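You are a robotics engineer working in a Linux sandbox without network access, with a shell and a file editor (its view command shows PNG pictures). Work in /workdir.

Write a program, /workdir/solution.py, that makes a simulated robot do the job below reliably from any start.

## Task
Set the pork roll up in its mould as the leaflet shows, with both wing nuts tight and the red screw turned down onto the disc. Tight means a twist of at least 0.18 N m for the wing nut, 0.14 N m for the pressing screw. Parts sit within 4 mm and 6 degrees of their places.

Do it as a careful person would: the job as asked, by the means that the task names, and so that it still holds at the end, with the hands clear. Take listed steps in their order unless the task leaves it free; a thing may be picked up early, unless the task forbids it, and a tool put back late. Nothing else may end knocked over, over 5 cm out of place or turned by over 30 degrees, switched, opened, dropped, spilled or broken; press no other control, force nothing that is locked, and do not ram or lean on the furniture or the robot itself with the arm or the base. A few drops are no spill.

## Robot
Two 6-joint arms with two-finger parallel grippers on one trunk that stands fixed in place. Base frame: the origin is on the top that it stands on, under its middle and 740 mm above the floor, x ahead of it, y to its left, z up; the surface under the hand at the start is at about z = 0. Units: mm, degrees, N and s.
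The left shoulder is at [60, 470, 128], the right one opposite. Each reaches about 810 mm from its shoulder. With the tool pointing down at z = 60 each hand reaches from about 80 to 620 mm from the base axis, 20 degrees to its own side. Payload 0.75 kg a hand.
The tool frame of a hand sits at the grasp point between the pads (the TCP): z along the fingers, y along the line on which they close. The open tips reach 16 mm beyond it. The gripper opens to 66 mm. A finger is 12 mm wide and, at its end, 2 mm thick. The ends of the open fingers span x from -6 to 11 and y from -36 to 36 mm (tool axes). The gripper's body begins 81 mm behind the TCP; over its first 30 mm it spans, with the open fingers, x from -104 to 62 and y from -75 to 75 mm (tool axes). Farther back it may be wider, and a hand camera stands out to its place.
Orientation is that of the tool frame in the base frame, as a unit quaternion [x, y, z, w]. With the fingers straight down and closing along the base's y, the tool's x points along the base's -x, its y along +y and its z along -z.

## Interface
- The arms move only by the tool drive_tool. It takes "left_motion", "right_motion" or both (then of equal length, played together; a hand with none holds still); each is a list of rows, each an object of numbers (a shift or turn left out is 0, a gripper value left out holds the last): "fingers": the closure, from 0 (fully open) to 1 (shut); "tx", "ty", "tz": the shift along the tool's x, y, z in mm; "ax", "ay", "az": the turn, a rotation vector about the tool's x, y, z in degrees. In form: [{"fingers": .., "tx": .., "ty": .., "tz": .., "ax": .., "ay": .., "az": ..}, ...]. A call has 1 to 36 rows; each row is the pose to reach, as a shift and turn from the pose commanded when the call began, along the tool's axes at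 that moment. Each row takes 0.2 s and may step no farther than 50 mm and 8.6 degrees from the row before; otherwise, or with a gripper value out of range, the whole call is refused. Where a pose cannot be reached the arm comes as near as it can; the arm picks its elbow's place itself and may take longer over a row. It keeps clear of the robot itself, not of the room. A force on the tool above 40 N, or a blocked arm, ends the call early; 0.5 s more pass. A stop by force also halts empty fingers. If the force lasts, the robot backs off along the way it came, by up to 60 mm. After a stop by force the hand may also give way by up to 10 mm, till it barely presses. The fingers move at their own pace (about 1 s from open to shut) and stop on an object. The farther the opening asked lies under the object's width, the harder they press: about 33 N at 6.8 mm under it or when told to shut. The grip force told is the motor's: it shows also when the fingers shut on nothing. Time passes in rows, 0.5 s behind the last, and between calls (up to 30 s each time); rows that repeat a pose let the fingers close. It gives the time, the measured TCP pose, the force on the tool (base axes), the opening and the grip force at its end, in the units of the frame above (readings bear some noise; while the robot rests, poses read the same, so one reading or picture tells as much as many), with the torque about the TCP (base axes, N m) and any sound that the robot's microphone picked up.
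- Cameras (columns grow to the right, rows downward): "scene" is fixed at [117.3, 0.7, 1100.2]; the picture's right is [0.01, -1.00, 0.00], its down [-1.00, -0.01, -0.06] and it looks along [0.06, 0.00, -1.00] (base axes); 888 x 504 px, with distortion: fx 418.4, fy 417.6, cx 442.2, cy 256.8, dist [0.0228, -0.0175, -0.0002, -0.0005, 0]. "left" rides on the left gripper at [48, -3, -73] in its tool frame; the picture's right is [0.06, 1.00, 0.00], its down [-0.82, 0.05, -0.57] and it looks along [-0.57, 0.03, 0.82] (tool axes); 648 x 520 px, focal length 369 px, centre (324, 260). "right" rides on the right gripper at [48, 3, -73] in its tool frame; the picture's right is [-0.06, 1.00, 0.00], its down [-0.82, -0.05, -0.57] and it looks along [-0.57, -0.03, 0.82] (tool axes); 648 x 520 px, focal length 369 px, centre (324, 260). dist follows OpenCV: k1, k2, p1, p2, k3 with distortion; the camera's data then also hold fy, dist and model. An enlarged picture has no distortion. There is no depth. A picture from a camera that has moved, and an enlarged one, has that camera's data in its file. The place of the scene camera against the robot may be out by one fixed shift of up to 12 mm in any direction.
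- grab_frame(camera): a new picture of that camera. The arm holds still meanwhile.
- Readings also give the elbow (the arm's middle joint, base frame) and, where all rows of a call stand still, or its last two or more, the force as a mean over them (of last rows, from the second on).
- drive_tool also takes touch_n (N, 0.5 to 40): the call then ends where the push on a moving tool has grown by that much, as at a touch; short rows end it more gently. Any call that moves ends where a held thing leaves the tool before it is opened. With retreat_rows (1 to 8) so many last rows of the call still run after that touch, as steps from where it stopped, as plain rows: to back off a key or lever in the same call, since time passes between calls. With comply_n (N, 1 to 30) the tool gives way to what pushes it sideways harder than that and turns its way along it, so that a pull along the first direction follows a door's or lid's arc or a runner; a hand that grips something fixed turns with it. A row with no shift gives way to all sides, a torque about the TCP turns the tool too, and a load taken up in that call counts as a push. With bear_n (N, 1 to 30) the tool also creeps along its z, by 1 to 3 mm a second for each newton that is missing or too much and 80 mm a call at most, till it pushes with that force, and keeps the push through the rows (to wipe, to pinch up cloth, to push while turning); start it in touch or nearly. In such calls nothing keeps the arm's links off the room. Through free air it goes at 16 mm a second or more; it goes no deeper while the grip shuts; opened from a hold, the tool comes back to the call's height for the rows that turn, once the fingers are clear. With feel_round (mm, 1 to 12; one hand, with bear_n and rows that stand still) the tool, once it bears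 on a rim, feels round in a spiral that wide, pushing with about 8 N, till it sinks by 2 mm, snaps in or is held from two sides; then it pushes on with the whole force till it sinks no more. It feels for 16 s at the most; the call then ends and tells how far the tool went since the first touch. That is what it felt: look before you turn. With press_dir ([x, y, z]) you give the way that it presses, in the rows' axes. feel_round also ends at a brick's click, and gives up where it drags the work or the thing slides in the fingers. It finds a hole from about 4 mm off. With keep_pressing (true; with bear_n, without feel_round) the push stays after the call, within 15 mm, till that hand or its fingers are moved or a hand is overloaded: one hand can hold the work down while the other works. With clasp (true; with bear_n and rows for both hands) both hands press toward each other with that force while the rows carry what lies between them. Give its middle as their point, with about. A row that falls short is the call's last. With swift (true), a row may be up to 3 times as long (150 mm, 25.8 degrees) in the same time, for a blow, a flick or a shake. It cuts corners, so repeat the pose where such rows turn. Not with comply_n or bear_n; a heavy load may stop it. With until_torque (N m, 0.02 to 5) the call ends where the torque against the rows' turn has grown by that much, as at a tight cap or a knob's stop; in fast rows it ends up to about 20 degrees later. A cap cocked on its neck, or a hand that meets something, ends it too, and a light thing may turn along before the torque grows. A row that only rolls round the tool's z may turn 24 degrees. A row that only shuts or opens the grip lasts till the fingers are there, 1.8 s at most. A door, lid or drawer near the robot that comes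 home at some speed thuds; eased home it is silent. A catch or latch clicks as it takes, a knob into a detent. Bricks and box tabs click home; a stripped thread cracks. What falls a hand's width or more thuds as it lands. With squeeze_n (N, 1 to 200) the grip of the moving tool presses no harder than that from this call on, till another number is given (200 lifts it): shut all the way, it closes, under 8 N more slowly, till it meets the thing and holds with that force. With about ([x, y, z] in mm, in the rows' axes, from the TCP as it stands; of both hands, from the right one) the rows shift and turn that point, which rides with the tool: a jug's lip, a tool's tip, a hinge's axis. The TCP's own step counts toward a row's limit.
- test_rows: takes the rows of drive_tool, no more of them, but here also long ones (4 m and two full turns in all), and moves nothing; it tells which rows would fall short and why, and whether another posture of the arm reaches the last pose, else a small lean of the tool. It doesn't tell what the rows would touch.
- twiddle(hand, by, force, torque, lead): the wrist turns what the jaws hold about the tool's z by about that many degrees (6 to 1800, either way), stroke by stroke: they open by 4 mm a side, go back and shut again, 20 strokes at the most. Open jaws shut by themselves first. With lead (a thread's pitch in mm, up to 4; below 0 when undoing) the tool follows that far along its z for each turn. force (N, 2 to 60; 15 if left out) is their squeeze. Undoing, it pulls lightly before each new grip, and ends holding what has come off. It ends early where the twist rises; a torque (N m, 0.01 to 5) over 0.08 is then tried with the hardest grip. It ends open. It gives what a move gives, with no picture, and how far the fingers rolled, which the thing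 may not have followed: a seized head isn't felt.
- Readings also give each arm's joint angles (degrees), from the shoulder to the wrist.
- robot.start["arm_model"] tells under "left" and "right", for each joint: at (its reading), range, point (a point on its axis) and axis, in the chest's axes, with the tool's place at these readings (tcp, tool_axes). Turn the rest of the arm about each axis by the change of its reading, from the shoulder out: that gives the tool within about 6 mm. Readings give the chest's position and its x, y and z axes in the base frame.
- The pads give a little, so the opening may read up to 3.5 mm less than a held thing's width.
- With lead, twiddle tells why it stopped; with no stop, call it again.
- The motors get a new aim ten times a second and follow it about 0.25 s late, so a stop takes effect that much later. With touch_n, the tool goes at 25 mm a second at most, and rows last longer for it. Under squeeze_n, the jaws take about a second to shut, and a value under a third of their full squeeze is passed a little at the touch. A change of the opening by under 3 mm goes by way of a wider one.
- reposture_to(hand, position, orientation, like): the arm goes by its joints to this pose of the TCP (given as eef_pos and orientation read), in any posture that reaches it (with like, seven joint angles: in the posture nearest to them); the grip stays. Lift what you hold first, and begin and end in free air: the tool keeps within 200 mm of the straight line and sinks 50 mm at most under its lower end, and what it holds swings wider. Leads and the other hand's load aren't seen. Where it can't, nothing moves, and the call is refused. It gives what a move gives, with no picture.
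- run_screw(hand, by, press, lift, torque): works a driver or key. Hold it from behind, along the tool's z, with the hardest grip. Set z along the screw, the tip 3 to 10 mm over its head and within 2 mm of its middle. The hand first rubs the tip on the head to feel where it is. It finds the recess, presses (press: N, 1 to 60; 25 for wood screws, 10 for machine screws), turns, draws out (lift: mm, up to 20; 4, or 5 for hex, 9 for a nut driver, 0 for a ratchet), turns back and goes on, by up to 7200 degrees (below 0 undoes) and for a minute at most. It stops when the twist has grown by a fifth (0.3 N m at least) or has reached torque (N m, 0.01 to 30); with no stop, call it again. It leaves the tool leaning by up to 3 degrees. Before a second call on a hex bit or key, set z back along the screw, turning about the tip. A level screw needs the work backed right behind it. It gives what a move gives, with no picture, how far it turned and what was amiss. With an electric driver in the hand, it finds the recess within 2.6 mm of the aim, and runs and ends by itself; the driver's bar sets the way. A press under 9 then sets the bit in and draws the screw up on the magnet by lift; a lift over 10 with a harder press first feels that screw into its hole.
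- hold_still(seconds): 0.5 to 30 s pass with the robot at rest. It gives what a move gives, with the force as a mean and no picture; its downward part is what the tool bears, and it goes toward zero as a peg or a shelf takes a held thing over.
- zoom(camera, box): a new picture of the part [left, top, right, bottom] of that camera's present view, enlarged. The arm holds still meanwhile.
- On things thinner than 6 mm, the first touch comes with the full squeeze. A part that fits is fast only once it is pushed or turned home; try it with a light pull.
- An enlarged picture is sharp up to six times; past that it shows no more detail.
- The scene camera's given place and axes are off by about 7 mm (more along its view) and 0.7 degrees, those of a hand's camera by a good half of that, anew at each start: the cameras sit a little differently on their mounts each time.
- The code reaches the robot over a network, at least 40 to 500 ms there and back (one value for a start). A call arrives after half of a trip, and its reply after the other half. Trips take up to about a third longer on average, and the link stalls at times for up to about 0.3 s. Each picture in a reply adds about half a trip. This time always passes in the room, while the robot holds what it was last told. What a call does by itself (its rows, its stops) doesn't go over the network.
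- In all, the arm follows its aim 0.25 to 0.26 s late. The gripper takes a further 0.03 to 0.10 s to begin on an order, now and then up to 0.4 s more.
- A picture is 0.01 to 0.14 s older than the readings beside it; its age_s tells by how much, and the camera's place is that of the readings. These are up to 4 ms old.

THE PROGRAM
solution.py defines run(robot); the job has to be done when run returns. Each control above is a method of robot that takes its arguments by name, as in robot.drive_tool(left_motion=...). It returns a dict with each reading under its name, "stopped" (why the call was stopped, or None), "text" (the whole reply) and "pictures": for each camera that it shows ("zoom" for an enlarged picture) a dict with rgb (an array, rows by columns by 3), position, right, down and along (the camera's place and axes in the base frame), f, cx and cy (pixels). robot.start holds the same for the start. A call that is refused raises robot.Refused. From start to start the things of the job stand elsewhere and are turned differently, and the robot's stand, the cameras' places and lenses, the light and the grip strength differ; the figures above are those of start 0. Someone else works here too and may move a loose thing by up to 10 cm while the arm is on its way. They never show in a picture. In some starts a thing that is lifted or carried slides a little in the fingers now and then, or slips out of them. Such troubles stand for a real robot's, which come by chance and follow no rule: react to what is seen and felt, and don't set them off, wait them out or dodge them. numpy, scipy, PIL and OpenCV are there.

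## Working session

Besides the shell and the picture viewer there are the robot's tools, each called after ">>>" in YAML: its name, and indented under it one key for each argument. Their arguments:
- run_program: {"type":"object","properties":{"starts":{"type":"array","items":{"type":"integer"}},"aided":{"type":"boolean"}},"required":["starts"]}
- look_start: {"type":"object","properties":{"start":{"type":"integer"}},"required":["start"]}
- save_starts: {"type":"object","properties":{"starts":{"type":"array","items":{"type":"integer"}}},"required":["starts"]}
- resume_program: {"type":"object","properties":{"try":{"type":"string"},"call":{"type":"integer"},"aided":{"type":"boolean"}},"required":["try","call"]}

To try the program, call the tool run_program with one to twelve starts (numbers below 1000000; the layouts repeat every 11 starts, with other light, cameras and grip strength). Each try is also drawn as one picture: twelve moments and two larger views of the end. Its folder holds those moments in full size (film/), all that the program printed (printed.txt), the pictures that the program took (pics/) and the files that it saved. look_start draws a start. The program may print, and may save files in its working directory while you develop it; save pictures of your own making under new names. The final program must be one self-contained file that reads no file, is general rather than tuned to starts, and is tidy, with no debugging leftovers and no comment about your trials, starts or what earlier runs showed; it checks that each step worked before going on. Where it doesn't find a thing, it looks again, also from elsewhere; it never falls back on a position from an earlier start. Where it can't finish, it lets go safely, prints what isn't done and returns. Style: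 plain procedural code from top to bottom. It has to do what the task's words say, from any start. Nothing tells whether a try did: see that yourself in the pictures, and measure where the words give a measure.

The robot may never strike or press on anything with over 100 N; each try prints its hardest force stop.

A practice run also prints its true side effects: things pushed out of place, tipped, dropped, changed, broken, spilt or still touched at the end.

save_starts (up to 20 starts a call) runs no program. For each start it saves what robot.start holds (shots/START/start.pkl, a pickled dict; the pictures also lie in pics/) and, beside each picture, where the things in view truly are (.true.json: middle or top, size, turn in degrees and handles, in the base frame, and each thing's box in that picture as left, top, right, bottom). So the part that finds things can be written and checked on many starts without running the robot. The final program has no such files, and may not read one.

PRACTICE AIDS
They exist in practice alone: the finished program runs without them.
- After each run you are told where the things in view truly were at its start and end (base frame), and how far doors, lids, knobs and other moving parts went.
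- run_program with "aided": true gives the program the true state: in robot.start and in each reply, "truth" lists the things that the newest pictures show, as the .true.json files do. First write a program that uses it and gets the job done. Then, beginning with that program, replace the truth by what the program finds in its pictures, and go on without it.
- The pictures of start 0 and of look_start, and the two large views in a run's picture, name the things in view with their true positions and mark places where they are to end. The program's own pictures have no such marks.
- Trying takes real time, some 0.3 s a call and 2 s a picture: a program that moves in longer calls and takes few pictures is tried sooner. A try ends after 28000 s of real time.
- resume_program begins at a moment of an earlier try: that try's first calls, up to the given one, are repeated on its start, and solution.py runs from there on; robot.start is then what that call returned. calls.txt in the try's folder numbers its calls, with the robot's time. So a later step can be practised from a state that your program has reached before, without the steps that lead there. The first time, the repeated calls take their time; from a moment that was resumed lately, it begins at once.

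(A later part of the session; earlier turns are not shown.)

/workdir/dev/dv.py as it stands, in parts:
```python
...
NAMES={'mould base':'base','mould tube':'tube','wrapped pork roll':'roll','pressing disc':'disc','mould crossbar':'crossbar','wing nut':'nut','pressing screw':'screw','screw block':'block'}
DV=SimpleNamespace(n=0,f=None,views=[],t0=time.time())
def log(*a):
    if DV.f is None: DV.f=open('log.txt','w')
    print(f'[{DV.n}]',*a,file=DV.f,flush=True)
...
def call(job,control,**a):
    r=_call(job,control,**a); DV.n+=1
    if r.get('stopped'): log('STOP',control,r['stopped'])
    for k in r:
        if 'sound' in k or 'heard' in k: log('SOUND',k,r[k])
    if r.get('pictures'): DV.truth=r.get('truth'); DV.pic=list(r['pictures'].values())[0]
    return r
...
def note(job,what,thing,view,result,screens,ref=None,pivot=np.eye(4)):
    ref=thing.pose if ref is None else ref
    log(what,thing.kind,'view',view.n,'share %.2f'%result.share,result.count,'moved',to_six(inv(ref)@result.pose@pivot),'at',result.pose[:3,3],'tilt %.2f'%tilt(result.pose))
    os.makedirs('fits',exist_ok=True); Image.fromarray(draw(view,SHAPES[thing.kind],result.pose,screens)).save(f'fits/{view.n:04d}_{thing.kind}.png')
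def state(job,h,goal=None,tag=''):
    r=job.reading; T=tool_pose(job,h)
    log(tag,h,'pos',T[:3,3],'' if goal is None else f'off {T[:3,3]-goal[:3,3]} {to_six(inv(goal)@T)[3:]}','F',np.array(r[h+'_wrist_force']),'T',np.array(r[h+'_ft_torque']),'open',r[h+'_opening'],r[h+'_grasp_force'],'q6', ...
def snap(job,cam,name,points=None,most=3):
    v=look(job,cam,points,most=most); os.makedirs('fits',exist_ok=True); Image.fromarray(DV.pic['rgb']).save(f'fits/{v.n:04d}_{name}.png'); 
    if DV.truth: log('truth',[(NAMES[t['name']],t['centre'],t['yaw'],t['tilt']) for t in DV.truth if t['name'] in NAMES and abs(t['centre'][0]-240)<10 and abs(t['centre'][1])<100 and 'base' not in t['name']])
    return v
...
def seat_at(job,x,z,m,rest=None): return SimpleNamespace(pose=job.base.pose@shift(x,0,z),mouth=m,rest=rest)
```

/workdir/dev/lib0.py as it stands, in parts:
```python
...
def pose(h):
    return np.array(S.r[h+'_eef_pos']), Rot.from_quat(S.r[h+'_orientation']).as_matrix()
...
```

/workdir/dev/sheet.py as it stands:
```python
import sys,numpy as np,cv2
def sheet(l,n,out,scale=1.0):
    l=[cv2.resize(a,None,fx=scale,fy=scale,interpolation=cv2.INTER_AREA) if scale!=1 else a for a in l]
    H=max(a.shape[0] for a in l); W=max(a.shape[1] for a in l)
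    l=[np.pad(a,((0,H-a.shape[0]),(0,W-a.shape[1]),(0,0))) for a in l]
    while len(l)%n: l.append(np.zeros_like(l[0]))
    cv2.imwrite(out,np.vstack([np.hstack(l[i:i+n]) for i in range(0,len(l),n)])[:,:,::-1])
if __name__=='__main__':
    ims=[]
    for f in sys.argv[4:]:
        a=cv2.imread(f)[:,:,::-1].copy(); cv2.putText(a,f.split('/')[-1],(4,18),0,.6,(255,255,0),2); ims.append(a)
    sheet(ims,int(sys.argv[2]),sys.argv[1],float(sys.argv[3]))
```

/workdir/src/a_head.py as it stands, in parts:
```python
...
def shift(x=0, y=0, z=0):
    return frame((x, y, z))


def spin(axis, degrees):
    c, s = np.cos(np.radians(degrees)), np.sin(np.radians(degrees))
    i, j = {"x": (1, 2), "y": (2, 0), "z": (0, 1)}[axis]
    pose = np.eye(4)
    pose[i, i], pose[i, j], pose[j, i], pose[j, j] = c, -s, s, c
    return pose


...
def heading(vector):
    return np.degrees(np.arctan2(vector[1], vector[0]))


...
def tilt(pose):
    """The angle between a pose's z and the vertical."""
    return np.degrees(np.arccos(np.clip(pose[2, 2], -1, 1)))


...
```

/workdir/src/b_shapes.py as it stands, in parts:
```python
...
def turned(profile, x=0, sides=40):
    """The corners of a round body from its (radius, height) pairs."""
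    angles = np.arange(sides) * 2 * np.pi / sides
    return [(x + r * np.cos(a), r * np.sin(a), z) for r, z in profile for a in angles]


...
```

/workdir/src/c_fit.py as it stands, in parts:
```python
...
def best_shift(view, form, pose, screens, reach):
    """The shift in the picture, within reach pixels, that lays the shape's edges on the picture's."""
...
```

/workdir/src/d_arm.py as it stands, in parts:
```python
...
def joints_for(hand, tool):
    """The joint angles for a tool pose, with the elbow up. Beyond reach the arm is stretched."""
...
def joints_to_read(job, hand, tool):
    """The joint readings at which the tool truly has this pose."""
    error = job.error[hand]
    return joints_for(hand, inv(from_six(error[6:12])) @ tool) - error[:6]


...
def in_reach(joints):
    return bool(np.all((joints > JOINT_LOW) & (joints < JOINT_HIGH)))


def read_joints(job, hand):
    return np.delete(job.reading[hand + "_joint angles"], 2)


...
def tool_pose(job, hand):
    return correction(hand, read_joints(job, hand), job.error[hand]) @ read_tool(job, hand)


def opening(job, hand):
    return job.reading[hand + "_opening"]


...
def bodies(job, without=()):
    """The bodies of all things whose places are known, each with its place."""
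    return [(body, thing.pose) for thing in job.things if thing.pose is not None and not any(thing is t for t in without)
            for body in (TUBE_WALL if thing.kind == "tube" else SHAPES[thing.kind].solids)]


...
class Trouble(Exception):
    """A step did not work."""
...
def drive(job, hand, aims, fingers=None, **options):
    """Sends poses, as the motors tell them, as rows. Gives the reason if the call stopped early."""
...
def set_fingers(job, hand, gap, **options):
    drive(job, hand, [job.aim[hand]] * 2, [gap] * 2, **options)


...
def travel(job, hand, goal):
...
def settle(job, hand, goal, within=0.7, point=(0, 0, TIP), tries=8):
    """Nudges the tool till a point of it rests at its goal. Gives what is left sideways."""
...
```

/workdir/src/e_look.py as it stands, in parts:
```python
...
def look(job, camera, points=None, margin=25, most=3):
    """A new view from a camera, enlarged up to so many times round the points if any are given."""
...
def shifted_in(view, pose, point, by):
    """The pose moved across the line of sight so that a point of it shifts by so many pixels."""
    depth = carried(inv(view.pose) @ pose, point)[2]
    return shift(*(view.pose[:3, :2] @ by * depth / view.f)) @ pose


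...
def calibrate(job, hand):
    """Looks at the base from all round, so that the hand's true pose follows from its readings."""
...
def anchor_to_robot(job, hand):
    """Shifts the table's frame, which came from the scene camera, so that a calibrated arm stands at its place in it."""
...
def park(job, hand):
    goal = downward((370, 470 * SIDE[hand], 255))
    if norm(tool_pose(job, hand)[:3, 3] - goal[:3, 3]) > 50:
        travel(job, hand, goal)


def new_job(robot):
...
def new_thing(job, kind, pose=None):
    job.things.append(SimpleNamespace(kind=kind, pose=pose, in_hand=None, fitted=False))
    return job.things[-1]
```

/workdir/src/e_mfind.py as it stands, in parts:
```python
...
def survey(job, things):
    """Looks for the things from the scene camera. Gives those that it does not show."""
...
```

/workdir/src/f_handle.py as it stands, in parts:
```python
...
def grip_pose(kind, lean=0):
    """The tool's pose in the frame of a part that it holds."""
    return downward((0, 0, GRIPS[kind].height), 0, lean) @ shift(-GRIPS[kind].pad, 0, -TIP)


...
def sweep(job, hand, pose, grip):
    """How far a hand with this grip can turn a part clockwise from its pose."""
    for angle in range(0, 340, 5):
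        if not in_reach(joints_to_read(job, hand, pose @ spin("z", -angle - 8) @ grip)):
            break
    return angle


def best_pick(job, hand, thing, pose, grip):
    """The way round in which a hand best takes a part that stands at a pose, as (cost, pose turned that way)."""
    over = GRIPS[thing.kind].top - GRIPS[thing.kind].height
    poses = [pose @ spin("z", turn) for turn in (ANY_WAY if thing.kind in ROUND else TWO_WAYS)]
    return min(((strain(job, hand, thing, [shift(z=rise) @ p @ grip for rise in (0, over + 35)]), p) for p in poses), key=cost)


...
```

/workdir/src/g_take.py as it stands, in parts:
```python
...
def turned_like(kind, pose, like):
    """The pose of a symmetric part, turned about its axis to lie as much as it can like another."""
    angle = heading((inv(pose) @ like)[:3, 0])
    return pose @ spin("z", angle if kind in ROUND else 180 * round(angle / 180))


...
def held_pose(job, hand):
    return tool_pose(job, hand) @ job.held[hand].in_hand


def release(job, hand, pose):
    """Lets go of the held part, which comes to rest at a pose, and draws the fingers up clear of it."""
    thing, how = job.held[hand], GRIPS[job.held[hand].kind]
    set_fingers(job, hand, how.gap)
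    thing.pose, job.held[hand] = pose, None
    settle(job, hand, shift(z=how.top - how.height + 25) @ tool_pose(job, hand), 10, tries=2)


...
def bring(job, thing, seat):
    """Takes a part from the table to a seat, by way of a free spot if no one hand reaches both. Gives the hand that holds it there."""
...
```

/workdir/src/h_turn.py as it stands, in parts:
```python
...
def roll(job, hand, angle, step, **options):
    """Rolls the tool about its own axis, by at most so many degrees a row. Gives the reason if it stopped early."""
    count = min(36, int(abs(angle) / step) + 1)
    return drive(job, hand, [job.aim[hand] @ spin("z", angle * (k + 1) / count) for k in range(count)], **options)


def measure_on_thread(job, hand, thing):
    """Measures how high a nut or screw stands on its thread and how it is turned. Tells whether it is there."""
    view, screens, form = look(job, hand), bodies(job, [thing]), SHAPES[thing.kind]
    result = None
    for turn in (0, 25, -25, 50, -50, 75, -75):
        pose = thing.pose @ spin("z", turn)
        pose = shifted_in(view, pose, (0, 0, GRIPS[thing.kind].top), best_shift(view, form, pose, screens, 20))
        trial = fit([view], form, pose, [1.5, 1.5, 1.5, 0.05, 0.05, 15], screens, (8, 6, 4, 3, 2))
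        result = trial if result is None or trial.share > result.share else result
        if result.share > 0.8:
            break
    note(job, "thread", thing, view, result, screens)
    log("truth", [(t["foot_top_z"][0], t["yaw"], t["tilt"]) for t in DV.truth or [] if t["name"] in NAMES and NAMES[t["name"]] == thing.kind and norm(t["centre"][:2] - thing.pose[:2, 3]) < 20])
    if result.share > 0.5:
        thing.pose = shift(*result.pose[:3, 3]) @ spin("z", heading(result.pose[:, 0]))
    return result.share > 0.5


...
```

```bash
cd /workdir; grep -v truth runs/021_start4/log.txt | cut -c1-190 | head -30;  python3 dev/sheet.py v/a.png 4 0.5 $(ls runs/021_start4/fits/*nut.png | head -8)
```

```text
[2] thread nut view 2 share 0.30 83 moved [ 2.95  1.22  1.75 -0.    0.   77.98] at [237.75   0.64 166.75] tilt 0.00
[11] STOP drive_tool stopped in row 5 (right hand): the torque grew by the amount asked; the commanded pose is now the measured one
[11] rolled right pos [234.01   7.72 183.29] off [-4.54  9.89 -0.51] [-1.52 -1.37 78.56] F [-0.4  0.7  0.8] T [ 0.16  0.   -0.07] open 3.1 21.4 q6 64.1
[14] thread nut view 14 share 0.28 85 moved [ -1.45  -6.13  -0.67   0.     0.   -26.45] at [244.33  -4.85 163.73] tilt 0.00
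[20] STOP drive_tool stopped in row 3 (right hand): the held thing left the tool; the commanded pose is now the measured one
[20] rolled right pos [237.81  -2.04 185.01] off [-0.74  0.13  1.81] [-0.13  0.05 33.16] F [0.7 2.6 1.4] T [-0.14  0.09  0.  ] open 0.0 16.6 q6 18.2
[23] thread nut view 23 share 0.23 91 moved [  1.48  -3.2    1.41  -0.     0.   -81.51] at [241.9   -1.5  165.21] tilt 0.00
[26] STOP drive_tool stopped in row 5 (right hand): the torque grew by the amount asked; the commanded pose is now the measured one
[26] rolled right pos [226.22   4.63 177.37] off [-12.33   6.79  -5.23] [-0.86 -0.2  76.96] F [-1.2 -3.3  1. ] T [ 0.12 -0.03  0.04] open 2.0 20.6 q6 63.3
[30] thread nut view 30 share 0.28 81 moved [  0.68  -6.03   0.2    0.     0.   -30.32] at [244.57  -2.73 163.4 ] tilt 0.00
[35] STOP drive_tool stopped in row 4 (right hand): the held thing left the tool; the commanded pose is now the measured one
[35] rolled right pos [222.84   1.8  182.86] off [-15.72   3.97   0.86] [-0.66  0.05 48.56] F [0.6 0.7 1. ] T [0.1 0.  0. ] open 0.0 16.3 q6 35.1
[38] thread nut view 38 share 0.30 88 moved [-2.65  0.46 -2.66 -0.    0.   27.41] at [237.64  -5.01 159.94] tilt 0.00
[48] STOP drive_tool stopped in row 7 (right hand): the held thing left the tool; the commanded pose is now the measured one
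[48] rolled right pos [228.12   0.83 177.32] off [-10.43   3.    -4.08] [ -0.03   0.57 105.62] F [-1.7 -5.  -3.3] T [ 0.11 -0.07  0.02] open 0.1 16.3 q6 91.8
[52] thread nut view 52 share 0.30 82 moved [  4.43   0.34   2.21  -0.     0.   -25.06] at [238.86   1.96 164.21] tilt 0.00
[56] STOP drive_tool stopped in row 5 (right hand): the torque grew by the amount asked; the commanded pose is now the measured one
[56] rolled right pos [228.43   3.83 180.06] off [-10.12   6.    -0.74] [-0.79 -0.3  77.18] F [-0.1  3.8  0.4] T [-0.25  0.    0.11] open 3.0 20.4 q6 63.3
[62] thread nut view 62 share 0.26 82 moved [ 2.97 -0.96  1.96 -0.    0.   -1.22] at [239.91   0.33 163.36] tilt 0.00
[70] STOP drive_tool stopped in row 6 (right hand): the held thing left the tool; the commanded pose is now the measured one
[70] rolled right pos [227.14   2.46 178.42] off [-11.41   4.63  -1.78] [ -0.05   0.61 111.85] F [1.  1.1 0.9] T [-0.14  0.08 -0.02] open 0.1 16.8 q6 98.0
[75] thread nut view 75 share 0.26 82 moved [-2.68 -6.   -1.02  0.   -0.   19.69] at [244.02  -6.04 159.78] tilt 0.00
[79] STOP drive_tool stopped in row 6 (right hand): the torque grew by the amount asked; the commanded pose is now the measured one
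[79] rolled right pos [229.23   5.52 183.29] off [-9.32  7.68  3.69] [-1.94 -0.39 97.74] F [-0.8 -4.5  1.2] T [0.08 0.   0.06] open 5.2 20.9 q6 83.7
[82] thread nut view 82 share 0.22 87 moved [  3.61  -0.88   2.45  -0.     0.   -49.96] at [239.94   0.97 162.65] tilt 0.00
[88] STOP drive_tool stopped in row 6 (right hand): the held thing left the tool; the commanded pose is now the measured one
[88] rolled right pos [227.34   3.62 180.66] off [-11.21   5.78   1.36] [ -0.98   0.25 114.21] F [1.3 2.2 1. ] T [-0.16  0.09  0.02] open 0.1 16.1 q6 100.4
[93] thread nut view 93 share 0.25 84 moved [-2.89  0.01 -2.67 -0.    0.   -0.82] at [238.04  -5.32 156.93] tilt 0.00
[96] STOP drive_tool stopped in row 5 (right hand): the torque grew by the amount asked; the commanded pose is now the measured one
[96] rolled right pos [229.81   3.73 179.66] off [-8.74  5.9   0.36] [-0.54 -0.64 89.68] F [-0.1 -0.9  0. ] T [0.02 0.04 0.04] open 5.4 21.0 q6 75.8
```

View /workdir/v/a.png

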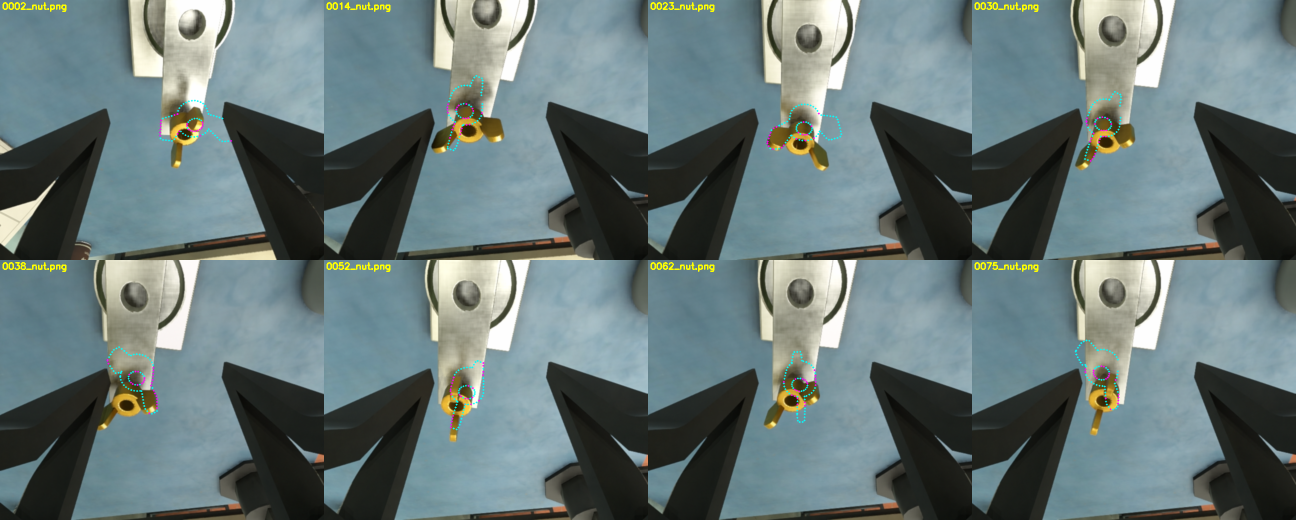

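```bash
cd /workdir; sed -i 's/best_shift(view, form, pose, screens, 20))/best_shift(view, form, pose, screens, 50))/' src/h_turn.py
cat > solution.py <<'E'
import sys; sys.path.insert(0,'/workdir/dev')
from dv import *
def nut_truth(job,h,th):
    call(job,'grab_frame',camera=h)
    return [(t['foot_top_z'][0],t['yaw']) for t in DV.truth if (t['name']=='wing nut' and norm(t['centre'][:2]-th.pose[:2,3])<20) or t['name']=='mould crossbar']
def steps(job,h,th,n,by,limit,tag):
    q0=read_joints(job,h)[5]; z0=job.reading[h+'_eef_pos'][2]
    for k in range(n):
        a=job.aim[h]@spin('z',by); drive(job,h,[a]*4); r=job.reading
        log(tag,k,'q6 %.1f'%(read_joints(job,h)[5]-q0),'cmd %.1f'%(joints_for(h,job.aim[h])[5]-q0),'z %.1f'%(r[h+'_eef_pos'][2]-z0),'Tz',r[h+'_ft_torque'][2],'open',r[h+'_opening'],nut_truth(job,h,th))
        if abs(r[h+'_ft_torque'][2])>limit or abs(read_joints(job,h)[5])>160 or r[h+'_opening']<10: break
def run(robot):
    job=new_job(robot); h='right'
    job.base,job.block=new_thing(job,'base'),new_thing(job,'block')
    parts=[new_thing(job,k) for k in ('tube','roll','disc','crossbar','nut','nut','screw')]
    for hh in HANDS: park(job,hh)
    survey(job,[job.base]+parts); job.base.fitted=True
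    job.base.pose=shift(*job.base.pose[:2,3])@spin('z',heading(job.base.pose[:,0]))
    calibrate(job,h); anchor_to_robot(job,h)
    th=parts[3]; h=bring(job,th,seat_at(job,0,147,19)); release(job,h,turned_like(th.kind,job.base.pose@shift(z=147),held_pose(job,h))); th.fitted=True
    x=56 if job.base.pose[1,0]<0 else -56
    th=min(parts[4:6],key=lambda t:t.pose[1,3]); seat=seat_at(job,x,165,1,157); grip=grip_pose('nut')
    h=bring(job,th,seat); pose = seat.pose @ spin("z", heading((inv(seat.pose) @ held_pose(job, h))[:, 0]))
    set_fingers(job,h,66); th.pose,job.held[h]=pose,None
    above = lambda least: shift(z=max(0, seat.rest + least - th.pose[2, 3])) @ th.pose @ grip
    def back(turn=0):
        rise = above(6.5)[2, 3] - tool_pose(job, h)[2, 3]
        if rise > 1.5: settle(job, h, shift(z=rise) @ tool_pose(job, h), 2)
        th.pose = max((th.pose @ spin("z", t) for t in TWO_WAYS), key=lambda pose: sweep(job, h, pose@spin('z',turn), grip))
        roll(job,h,-SIDE[h] * (joints_to_read(job, h, th.pose@spin('z',turn) @ grip) - joints_for(h, job.aim[h]))[5],23)
        assert measure_on_thread(job,h,th)
    for stroke in range(16):
        back(); z=nut_truth(job,h,th)
        settle(job,h,above(3.5),1)
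        if min(a for a,b in z if a>150)<=157: break
        set_fingers(job,h,0); s=roll(job,h,180,23,until_torque=.12); state(job,h,above(3.5),'rolled'); th.pose=shift(z=-.6)@th.pose@spin('z',180); set_fingers(job,h,66)
        if s: back(); settle(job,h,above(3.5),1); break
    for rep in range(2):
        set_fingers(job,h,0); steps(job,h,th,22,8,.25,'hub'); set_fingers(job,h,66); log(nut_truth(job,h,th)); assert measure_on_thread(job,h,th)
        if abs(read_joints(job,h)[5])<150: break
        back(); settle(job,h,above(3.5),1)
    back(90); settle(job,h,shift(z=9)@th.pose@spin('z',90)@shift(-2)@grip,.7); set_fingers(job,h,0); snap(job,h,'ends'); steps(job,h,th,14,4,.4,'ends'); snap(job,h,'ends2'); set_fingers(job,h,66); log(nut_truth(job,h,th))
E
```

```text
(no output)
```

>>> run_program:
  starts: [4]
  aided: true

```text
start 4: the program ran to its end; ended at 351 s after 233 calls; force stops 0; side effects: gio nut2 is still touched; picture: runs/022_start4/film.png
truly, at the start (base frame, mm): mould tube middle [348.0, 158.0, 55.0], turned -122.0 degrees; wrapped pork roll middle [145.0, 249.0, 50.0], turned -92.0 degrees; pressing disc middle [139.0, 352.0, 13.0], turned -75.0 degrees; mould crossbar middle [131.0, -204.0, 5.0], turned -70.0 degrees; wing nut middle [339.0, -206.0, 12.0], turned -81.0 degrees; wing nut middle [200.0, -354.0, 12.0], turned -83.0 degrees; pressing screw middle [314.0, -455.0, 44.0], turned -117.0 degrees; mould base middle [240.0, -60.0, 83.0], turned -90.0 degrees; screw block middle [314.0, -455.0, 18.0], turned -117.0 degrees; leaflet middle [698.0, -21.0, 133.0], turned -85.0 degrees
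truly, at the end (base frame, mm): mould tube middle [348.0, 158.0, 55.0], turned -122.0 degrees; wrapped pork roll middle [145.0, 249.0, 50.0], turned -92.0 degrees; pressing disc middle [139.0, 352.0, 13.0], turned -75.0 degrees; mould crossbar middle [242.0, -64.0, 153.0], turned -95.0 degrees; wing nut middle [339.0, -206.0, 12.0], turned -81.0 degrees; wing nut middle [235.0, -121.0, 170.0], turned 23.0 degrees; mould base middle [243.0, -65.0, 84.0], turned -95.0 degrees; screw block middle [314.0, -455.0, 18.0], turned -117.0 degrees; peppercorn tin middle [755.0, 490.0, 43.0], turned -112.0 degrees
```

```bash
cd /workdir; grep -E 'pulled|turned|rolled' runs/022_start4/log.txt | cut -c1-170 | sed -n '1,4p;$p'; grep -E 'hub|ends|STOP|\] \[' runs/022_start4/log.txt | cut -c1-150
```

```text
[73] turned 330 [ 239.73 -114.33  163.38] right pos [ 239.31 -115.1   181.21]  F [-2.5 -4.3 -2.2] T [ 0.22 -0.06  0.05] open 17.1 21.0 q6 164.3
[74] pulled right pos [ 239.22 -115.11  181.41] off [-0.08 -0.01  0.2 ] [-0.01 -0.    0.16] F [  2.6   3.8 -13.6] T [ 0.23 -0.06 -0.01] open 17.1 21.3 q6 164.4
[83] rolled right pos [ 239.54 -115.02  181.44] off [-0.08 -0.86 -0.19] [  0.93   0.62 179.03] F [-1.4 -4.   1.9] T [-0.09 -0.02  0.03] open 16.8 21.0 q6 161.4
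[92] rolled right pos [ 239.6  -115.12  181.86] off [-0.1  -1.64  1.37] [  0.67  -0.21 179.6 ] F [ 0.2 -0.8 -2.8] T [ 0.08 -0.01  0.02] open 17.3 20.9 q6 161.4
[164] rolled right pos [ 239.62 -115.22  177.86] off [ 0.03 -1.09 -1.44] [  0.23   0.32 179.25] F [2.6 3.1 3.2] T [-0.16  0.18  0.07] open 17.2 20.7 q6 156.1
[36] shut right pos [ 130.29 -200.15   16.74] off [ 0.14 -0.53 -1.22] [ 0.1  -0.06  0.16] F [ 0.8 -2.2  2. ] T [ 0.28 -0.03  0.  ] open 27.7 21.0 q6 -
[49] settled 1.6 right pos [238.81 -57.02 186.99] off [-0.63 -1.34  1.19] [-0.1   0.46 -0.15] F [-1.1 -3.2 -6. ] T [ 0.13 -0.12  0.02] open 27.7 20.7 
[50] lowered right pos [240.01 -54.62 166.89] off [ 0.57  1.07 -7.91] [-0.35  0.06  0.01] F [1.4 2.6 0.1] T [-0.23 -0.02 -0.01] open 27.7 21.6 q6 -27.
[51] lowered right pos [240.22 -54.68 163.73] off [ 0.78  1.01 -0.07] [ 0.11 -0.6   0.01] F [3.3 6.4 5.5] T [-0.3   0.18  0.03] open 27.7 21.0 q6 -27.
[62] shut right pos [ 200.87 -352.32   17.9 ] off [-1.02  0.51 -0.85] [-0.21 -0.08 -0.08] F [1.6 1.9 1.3] T [-0.09  0.04  0.05] open 16.8 20.7 q6 -61.
[70] settled 0.1 right pos [ 239.03 -114.91  186.88] off [-0.01  0.14  0.04] [-0.14 -0.16 -0.11] F [2.7 6.  1.3] T [-0.17  0.09 -0.01] open 16.8 20.6 
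[71] lowered right pos [ 239.3  -114.82  182.31] off [ 0.25  0.23 -0.53] [0.19 0.57 0.04] F [3.7 5.6 4.2] T [-0.22  0.14  0.02] open 16.8 21.4 q6 -165
[74] pulled right pos [ 239.22 -115.11  181.41] off [-0.08 -0.01  0.2 ] [-0.01 -0.    0.16] F [  2.6   3.8 -13.6] T [ 0.23 -0.06 -0.01] open 17.1 21.3
[83] rolled right pos [ 239.54 -115.02  181.44] off [-0.08 -0.86 -0.19] [  0.93   0.62 179.03] F [-1.4 -4.   1.9] T [-0.09 -0.02  0.03] open 16.8 21.0
[92] rolled right pos [ 239.6  -115.12  181.86] off [-0.1  -1.64  1.37] [  0.67  -0.21 179.6 ] F [ 0.2 -0.8 -2.8] T [ 0.08 -0.01  0.02] open 17.3 20.9
[100] rolled right pos [ 239.7  -114.43  180.34] off [ 0.09 -0.82  0.65] [  0.96  -0.01 179.2 ] F [-2.2 -6.1  0.4] T [-0.07  0.16  0.06] open 16.9 20.
[110] rolled right pos [ 239.56 -116.1   178.96] off [ 0.03 -2.33 -0.34] [  0.52   0.56 179.55] F [ 0.2 -0.7  1.5] T [-0.19  0.19  0.05] open 17.0 20.
[118] rolled right pos [ 239.64 -115.6   179.16] off [-0.16 -1.98 -0.14] [  0.55  -0.34 179.25] F [-3.8 -9.1  2.7] T [ 0.03 -0.06  0.06] open 16.9 20.
[127] rolled right pos [ 239.61 -114.5   179.16] off [-0.   -0.74 -0.14] [  0.31  -0.06 179.56] F [1.  0.9 0.1] T [-0.16  0.2   0.03] open 17.1 21.1 q
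[135] rolled right pos [ 239.44 -116.01  178.85] off [-0.13 -2.37 -0.45] [  0.6    0.15 179.05] F [ 0.4 -0.7  4.2] T [-0.12  0.12  0.09] open 17.1 21.
[146] rolled right pos [ 239.72 -113.92  178.97] off [-0.02 -0.05 -0.33] [  0.21   0.08 179.33] F [ 3.7  4.7 -1.2] T [-0.06  0.09  0.04] open 17.1 20.
[156] rolled right pos [ 239.52 -115.2   178.65] off [-0.08 -1.38 -0.65] [  0.68  -0.24 178.74] F [-1.4 -0.9  6.9] T [-0.2   0.12  0.04] open 17.0 20.
[164] rolled right pos [ 239.62 -115.22  177.86] off [ 0.03 -1.09 -1.44] [  0.23   0.32 179.25] F [2.6 3.1 3.2] T [-0.16  0.18  0.07] open 17.2 20.7 q
[175] hub 0 q6 7.7 cmd 8.1 z -0.1 Tz 0.06 open 17.2 [(147.0, -90.0), (157.0, 75.0)]
[177] hub 1 q6 15.8 cmd 16.1 z -0.1 Tz 0.05 open 17.2 [(147.0, -90.0), (157.0, 67.0)]
[179] hub 2 q6 23.8 cmd 24.1 z -0.1 Tz 0.06 open 17.2 [(147.0, -90.0), (157.0, 59.0)]
[181] hub 3 q6 32.0 cmd 32.1 z -0.1 Tz 0.06 open 17.2 [(147.0, -90.0), (157.0, 51.0)]
[183] hub 4 q6 39.5 cmd 40.1 z -0.2 Tz 0.11 open 17.2 [(147.0, -90.0), (157.0, 43.0)]
[185] hub 5 q6 47.7 cmd 48.1 z -0.1 Tz 0.11 open 17.2 [(147.0, -90.0), (157.0, 39.0)]
[187] hub 6 q6 55.8 cmd 56.1 z -0.4 Tz 0.01 open 16.5 [(147.0, -90.0), (157.0, 39.0)]
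[189] hub 7 q6 63.8 cmd 64.1 z -0.4 Tz 0.03 open 16.2 [(147.0, -90.0), (157.0, 39.0)]
[191] hub 8 q6 71.2 cmd 72.1 z -0.4 Tz 0.13 open 16.2 [(147.0, -90.0), (157.0, 35.0)]
[193] hub 9 q6 78.9 cmd 80.1 z -0.3 Tz 0.23 open 16.2 [(147.0, -90.0), (157.0, 30.0)]
[195] hub 10 q6 86.8 cmd 88.1 z -0.2 Tz 0.18 open 16.4 [(147.0, -90.0), (157.0, 29.0)]
[197] hub 11 q6 94.5 cmd 96.1 z -0.2 Tz 0.29 open 17.2 [(147.0, -90.0), (157.0, 28.0)]
[199] [(147.0, -90.0), (157.0, 28.0)]
[212] ends 0 q6 1.9 cmd 3.6 z 0.0 Tz 0.25 open 38.1 [(147.0, -90.0), (157.0, 27.0)]
[214] ends 1 q6 5.8 cmd 7.6 z 0.0 Tz 0.27 open 37.7 [(147.0, -90.0), (157.0, 26.0)]
[216] ends 2 q6 9.5 cmd 11.6 z 0.0 Tz 0.35 open 37.9 [(147.0, -90.0), (157.0, 24.0)]
[218] ends 3 q6 14.2 cmd 15.6 z 0.1 Tz 0.23 open 37.4 [(147.0, -90.0), (157.0, 23.0)]
[220] ends 4 q6 18.1 cmd 19.6 z 0.1 Tz 0.21 open 37.3 [(147.0, -90.0), (157.0, 23.0)]
[222] ends 5 q6 22.1 cmd 23.6 z 0.2 Tz 0.15 open 37.2 [(147.0, -91.0), (157.0, 22.0)]
[224] ends 6 q6 26.5 cmd 27.6 z 0.3 Tz 0.2 open 36.6 [(147.0, -92.0), (157.0, 20.0)]
[226] ends 7 q6 30.7 cmd 31.6 z 0.3 Tz 0.05 open 36.0 [(147.0, -93.0), (157.0, 19.0)]
[228] ends 8 q6 33.7 cmd 35.6 z 0.3 Tz 0.28 open 35.3 [(147.0, -94.0), (157.0, 19.0)]
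[229] STOP drive_tool stopped in row 4 (right hand): the held thing left the tool; the commanded pose is now the measured one
[230] ends 9 q6 39.8 cmd 40.0 z 2.5 Tz 0.01 open 0.1 [(147.0, -95.0), (157.0, 23.0)]
[233] [(148.0, -95.0), (158.0, 23.0)]
```

```bash
cd /workdir; cat > src/h_turn.py <<'E'
# ---------------------------------------------------------------- tightening

TURNING = {  # the grip, its width, the opening for the stroke back, and the twist to be read, which includes friction
    "nut": SimpleNamespace(grip=shift(z=9) @ spin("z", 90) @ grip_pose("nut"), width=38.6, gap=58, twist=0.29),
    "screw": SimpleNamespace(grip=grip_pose("screw"), width=14.5, gap=66, twist=0.23)}


def roll(job, hand, angle, step, **options):
    """Rolls the tool about its own axis, by at most so many degrees a row. Gives the reason if it stopped early."""
    count = min(36, int(abs(angle) / step) + 1)
    return drive(job, hand, [job.aim[hand] @ spin("z", angle * (k + 1) / count) for k in range(count)], **options)


def measure_on_thread(job, hand, thing):
    """Measures how high a nut or screw stands on its thread and how it is turned. Tells whether it is there."""
    view, screens, form = look(job, hand), bodies(job, [thing]), SHAPES[thing.kind]
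    result = None
    for turn in (0, 25, -25, 50, -50, 75, -75):
        pose = thing.pose @ spin("z", turn)
        pose = shifted_in(view, pose, (0, 0, GRIPS[thing.kind].top), best_shift(view, form, pose, screens, 50))
        trial = fit([view], form, pose, [1.5, 1.5, 1.5, 0.05, 0.05, 15], screens, (8, 6, 4, 3, 2))
        result = trial if result is None or trial.share > result.share else result
        if result.share > 0.8:
            break
    note(job, "thread", thing, view, result, screens)
    log("truth", [(t["foot_top_z"][0], t["yaw"], t["tilt"]) for t in DV.truth or [] if t["name"] in NAMES and NAMES[t["name"]] == thing.kind and norm(t["centre"][:2] - thing.pose[:2, 3]) < 20])
    if result.share > 0.55:
        thing.pose = shift(*result.pose[:3, 3]) @ spin("z", heading(result.pose[:, 0]))
    return result.share > 0.55


def tighten(job, hand, how):
    """Twists on in small steps. Tells whether the twist, read at rest, came up to its mark."""
    for _ in range(12):
        roll(job, hand, 2, 3)
        twists = [call(job, "hold_still", seconds=0.5)[hand + "_ft_torque"][2] for _ in range(4)]
        log("twist %.3f" % np.mean(twists), twists, "lag %.1f" % (joints_for(hand, job.aim[hand]) - read_joints(job, hand))[5], read_joints(job, hand)[5], opening(job, hand))
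        if abs(opening(job, hand) - how.width) > 4.5 or not in_reach(joints_for(hand, job.aim[hand] @ spin("z", 2))):
            return False
        if np.mean(twists) > how.twist:
            return True
    return False


def turn_down(job, hand, thing, seat):
    """Turns a nut or screw that stands between the open fingers down, half a turn at a stroke, till it is tight."""
    how = TURNING[thing.kind]
    for stroke in range(50):
        thing.pose = max((thing.pose @ spin("z", turn) for turn in TWO_WAYS), key=lambda pose: sweep(job, hand, pose, how.grip))
        back = -SIDE[hand] * (joints_to_read(job, hand, thing.pose @ how.grip) - joints_for(hand, job.aim[hand]))[5]
        if roll(job, hand, back, 23, until_torque=0.15):
            raise Trouble(f"the {hand} hand met something beside the {thing.kind}")
        if not measure_on_thread(job, hand, thing):
            raise Trouble(f"the {thing.kind} is not to be seen on its thread")
        settle(job, hand, thing.pose @ how.grip, 0.9)
        state(job, hand, thing.pose @ how.grip, "ready")
        set_fingers(job, hand, 0)
        before, angle, tight = tool_pose(job, hand), sweep(job, hand, thing.pose, how.grip), False
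        if abs(opening(job, hand) - how.width) < 4.5:
            near_end = thing.pose[2, 3] < seat.rest + 2.3
            tight = roll(job, hand, min(angle, 200), 6 if near_end else 23, until_torque=0.13) and tighten(job, hand, how)
        state(job, hand, thing.pose @ how.grip, f"rolled {angle}")
        angle = (heading((inv(before) @ tool_pose(job, hand))[:, 0]) + 20) % 360 - 20
        thing.pose = shift(z=-PITCH[thing.kind] * angle / 360) @ thing.pose @ spin("z", -angle)
        set_fingers(job, hand, how.gap)
        if tight:
            measure_on_thread(job, hand, thing)
            return
    raise Trouble(f"the {thing.kind} does not come tight")


def fasten(job, thing, seat):
    """Starts a nut or screw on its thread and tightens it with the hand that reaches it best from straight above."""
    hand, how = bring(job, thing, seat), TURNING[thing.kind]
    pose = seat.pose @ spin("z", heading((inv(seat.pose) @ held_pose(job, hand))[:, 0]))
    if tilt(inv(how.grip) @ inv(job.held[hand].in_hand)) < 6:
        set_fingers(job, hand, how.gap)
        thing.pose, job.held[hand] = pose, None
    else:
        release(job, hand, pose)
        costs = {h: best_pick(job, h, thing, pose, how.grip) for h in HANDS}
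        hand = min(HANDS, key=lambda h: costs[h][0])
        thing.pose = costs[hand][1]
        park(job, OTHER[hand])
        set_fingers(job, hand, how.gap)
        travel(job, hand, shift(z=30) @ thing.pose @ how.grip)
        measure_on_thread(job, hand, thing)
        settle(job, hand, shift(z=18) @ thing.pose @ how.grip, 1)
        settle(job, hand, thing.pose @ how.grip, 1.5)
    turn_down(job, hand, thing, seat)
    thing.fitted = True
    settle(job, hand, shift(z=45) @ tool_pose(job, hand), 10, tries=2)


E
cp dev/whole.py solution.py
```

```text
(no output)
```

>>> run_program:
  starts: [4,3,5,6]
  aided: true

```text
start 4: the program crashed; ended at 1790 s after 1500 calls; force stops 0; side effects: none; picture: runs/023_start4/film.png
truly, at the start (base frame, mm): mould tube middle [348.0, 158.0, 55.0], turned -122.0 degrees; wrapped pork roll middle [145.0, 249.0, 50.0], turned -92.0 degrees; pressing disc middle [139.0, 352.0, 13.0], turned -75.0 degrees; mould crossbar middle [131.0, -204.0, 5.0], turned -70.0 degrees; wing nut middle [339.0, -206.0, 12.0], turned -81.0 degrees; wing nut middle [200.0, -354.0, 12.0], turned -83.0 degrees; pressing screw middle [314.0, -455.0, 44.0], turned -117.0 degrees; mould base middle [240.0, -60.0, 83.0], turned -90.0 degrees; screw block middle [314.0, -455.0, 18.0], turned -117.0 degrees; leaflet middle [698.0, -21.0, 133.0], turned -85.0 degrees
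truly, at the end (base frame, mm): mould tube middle [242.0, -63.0, 70.0], turned -140.0 degrees; wrapped pork roll middle [242.0, -65.0, 65.0], turned -94.0 degrees; pressing disc middle [242.0, -63.0, 128.0], turned 74.0 degrees; mould crossbar middle [242.0, -61.0, 152.0], turned -92.0 degrees; wing nut middle [244.0, -6.0, 177.0], turned 95.0 degrees; wing nut middle [240.0, -118.0, 169.0], turned 1.0 degrees; pressing screw middle [314.0, -455.0, 44.0], turned -117.0 degrees; mould base middle [242.0, -62.0, 83.0], turned -92.0 degrees; leaflet middle [698.0, -21.0, 133.0], turned -85.0 degrees; peppercorn tin middle [755.0, 490.0, 43.0], turned -112.0 degrees
Traceback (most recent call last):
  File "solution.py", line 20, in run
    fasten(job,th,seat_at(job,sx,165,1,157)); save(job,f'nut{sx}')
    ~~~~~~^^^^^^^^^^^^^^^^^^^^^^^^^^^^^^^^^^
  File "/workdir/src/h_turn.py", line 90, in fasten
    turn_down(job, hand, thing, seat)
    ~~~~~~~~~^^^^^^^^^^^^^^^^^^^^^^^^
  File "/workdir/src/h_turn.py", line 55, in turn_down
    settle(job, hand, thing.pose @ how.grip, 0.9)
    ~~~~~~^^^^^^^^^^^^^^^^^^^^^^^^^^^^^^^^^^^^^^^
  File "/workdir/src/d_arm.py", line 275, in settle
    glide(job, hand, shift(z=-off[2] * (abs(off[2]) < 1.2)) @ goal, 2.5)
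    ~~~~~^^^^^^^^^^^^^^^^^^^^^^^^^^^^^^^^^^^^^^^^^^^^^^^^^^^^^^^^^^^^^^^
  File "/workdir/src/d_arm.py", line 265, in glide
    raise Trouble(f"the {hand} hand was stopped: {stopped}")
dv.Trouble: the right hand was stopped: the arm fell short

start 3: the program crashed; ended at 1014 s after 524 calls; force stops 0; side effects: none; picture: runs/023_start3/film.png
truly, at the start (base frame, mm): mould tube middle [131.0, 139.0, 55.0], turned -92.0 degrees; wrapped pork roll middle [191.0, 346.0, 50.0], turned -76.0 degrees; pressing disc middle [329.0, 401.0, 13.0], turned -76.0 degrees; mould crossbar middle [85.0, -59.0, 5.0], turned -96.0 degrees; wing nut middle [153.0, -152.0, 12.0], turned -98.0 degrees; wing nut middle [340.0, -181.0, 12.0], turned -127.0 degrees; pressing screw middle [368.0, -357.0, 44.0], turned -57.0 degrees; mould base middle [240.0, 40.0, 83.0], turned -90.0 degrees; screw block middle [368.0, -357.0, 18.0], turned -57.0 degrees; leaflet middle [712.0, -52.0, 133.0], turned -89.0 degrees
truly, at the end (base frame, mm): mould tube middle [246.0, 42.0, 70.0], turned -111.0 degrees; wrapped pork roll middle [247.0, 43.0, 65.0], turned -104.0 degrees; pressing disc middle [246.0, 41.0, 128.0], turned -138.0 degrees; mould crossbar middle [247.0, 41.0, 152.0], turned -92.0 degrees; wing nut middle [248.0, 98.0, 169.0], turned 89.0 degrees; wing nut middle [244.0, -14.0, 169.0], turned 52.0 degrees; pressing screw middle [307.0, -22.0, 14.0], turned -3.0 degrees; mould base middle [246.0, 42.0, 83.0], turned -92.0 degrees; screw block middle [367.0, -357.0, 18.0], turned -57.0 degrees
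Traceback (most recent call last):
  File "solution.py", line 21, in run
    fasten(job,parts[6],seat_at(job,0,155,2,141.5)); save(job,'screw')
    ~~~~~~^^^^^^^^^^^^^^^^^^^^^^^^^^^^^^^^^^^^^^^^^
  File "/workdir/src/h_turn.py", line 90, in fasten
    turn_down(job, hand, thing, seat)
    ~~~~~~~~~^^^^^^^^^^^^^^^^^^^^^^^^
  File "/workdir/src/h_turn.py", line 54, in turn_down
    raise Trouble(f"the {thing.kind} is not to be seen on its thread")
dv.Trouble: the screw is not to be seen on its thread

start 5: the program ran to its end; ended at 1274 s after 632 calls; force stops 0; side effects: none; picture: runs/023_start5/film.png
truly, at the start (base frame, mm): mould tube middle [312.0, 210.0, 55.0], turned -71.0 degrees; wrapped pork roll middle [100.0, 301.0, 50.0], turned -77.0 degrees; pressing disc middle [322.0, 395.0, 13.0], turned -72.0 degrees; mould crossbar middle [162.0, -197.0, 5.0], turned -116.0 degrees; wing nut middle [330.0, -152.0, 12.0], turned -109.0 degrees; wing nut middle [365.0, -239.0, 12.0], turned -106.0 degrees; pressing screw middle [262.0, -351.0, 44.0], turned -93.0 degrees; mould base middle [240.0, 40.0, 83.0], turned -90.0 degrees; screw block middle [262.0, -351.0, 18.0], turned -93.0 degrees; leaflet middle [676.0, -62.0, 133.0], turned -99.0 degrees
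truly, at the end (base frame, mm): mould tube middle [241.0, 39.0, 70.0], turned -101.0 degrees; wrapped pork roll middle [241.0, 40.0, 65.0], turned -78.0 degrees; pressing disc middle [242.0, 38.0, 128.0], turned -136.0 degrees; mould crossbar middle [242.0, 38.0, 152.0], turned -91.0 degrees; wing nut middle [242.0, 95.0, 169.0], turned 65.0 degrees; wing nut middle [240.0, -17.0, 169.0], turned 38.0 degrees; pressing screw middle [242.0, 38.0, 178.0], turned 108.0 degrees; screw block middle [261.0, -353.0, 18.0], turned -93.0 degrees

start 6: the program crashed; ended at 700 s after 336 calls; force stops 0; side effects: none; picture: runs/023_start6/film.png
truly, at the start (base frame, mm): mould tube middle [144.0, 241.0, 55.0], turned -126.0 degrees; wrapped pork roll middle [323.0, 215.0, 50.0], turned -94.0 degrees; pressing disc middle [223.0, 373.0, 13.0], turned -86.0 degrees; mould crossbar middle [197.0, -195.0, 5.0], turned -93.0 degrees; wing nut middle [145.0, -97.0, 12.0], turned -68.0 degrees; wing nut middle [288.0, -164.0, 12.0], turned -104.0 degrees; pressing screw middle [263.0, -372.0, 44.0], turned -130.0 degrees; mould base middle [240.0, 40.0, 83.0], turned -90.0 degrees; screw block middle [263.0, -372.0, 18.0], turned -130.0 degrees; leaflet middle [671.0, 141.0, 133.0], turned -87.0 degrees
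truly, at the end (base frame, mm): mould tube middle [243.0, 37.0, 70.0], turned -128.0 degrees; pressing disc middle [243.0, 36.0, 128.0], turned -134.0 degrees; mould crossbar middle [242.0, 36.0, 152.0], turned -93.0 degrees; wing nut middle [136.0, 160.0, 12.0], turned -32.0 degrees; wing nut middle [239.0, -19.0, 169.0], turned 26.0 degrees; pressing screw middle [263.0, -372.0, 44.0], turned -130.0 degrees; mould base middle [242.0, 37.0, 83.0], turned -93.0 degrees; screw block middle [263.0, -372.0, 18.0], turned -130.0 degrees; leaflet middle [671.0, 141.0, 133.0], turned -87.0 degrees
Traceback (most recent call last):
  File "solution.py", line 20, in run
    fasten(job,th,seat_at(job,sx,165,1,157)); save(job,f'nut{sx}')
    ~~~~~~^^^^^^^^^^^^^^^^^^^^^^^^^^^^^^^^^^
  File "/workdir/src/h_turn.py", line 90, in fasten
    turn_down(job, hand, thing, seat)
    ~~~~~~~~~^^^^^^^^^^^^^^^^^^^^^^^^
  File "/workdir/src/h_turn.py", line 54, in turn_down
    raise Trouble(f"the {thing.kind} is not to be seen on its thread")
dv.Trouble: the nut is not to be seen on its thread
```

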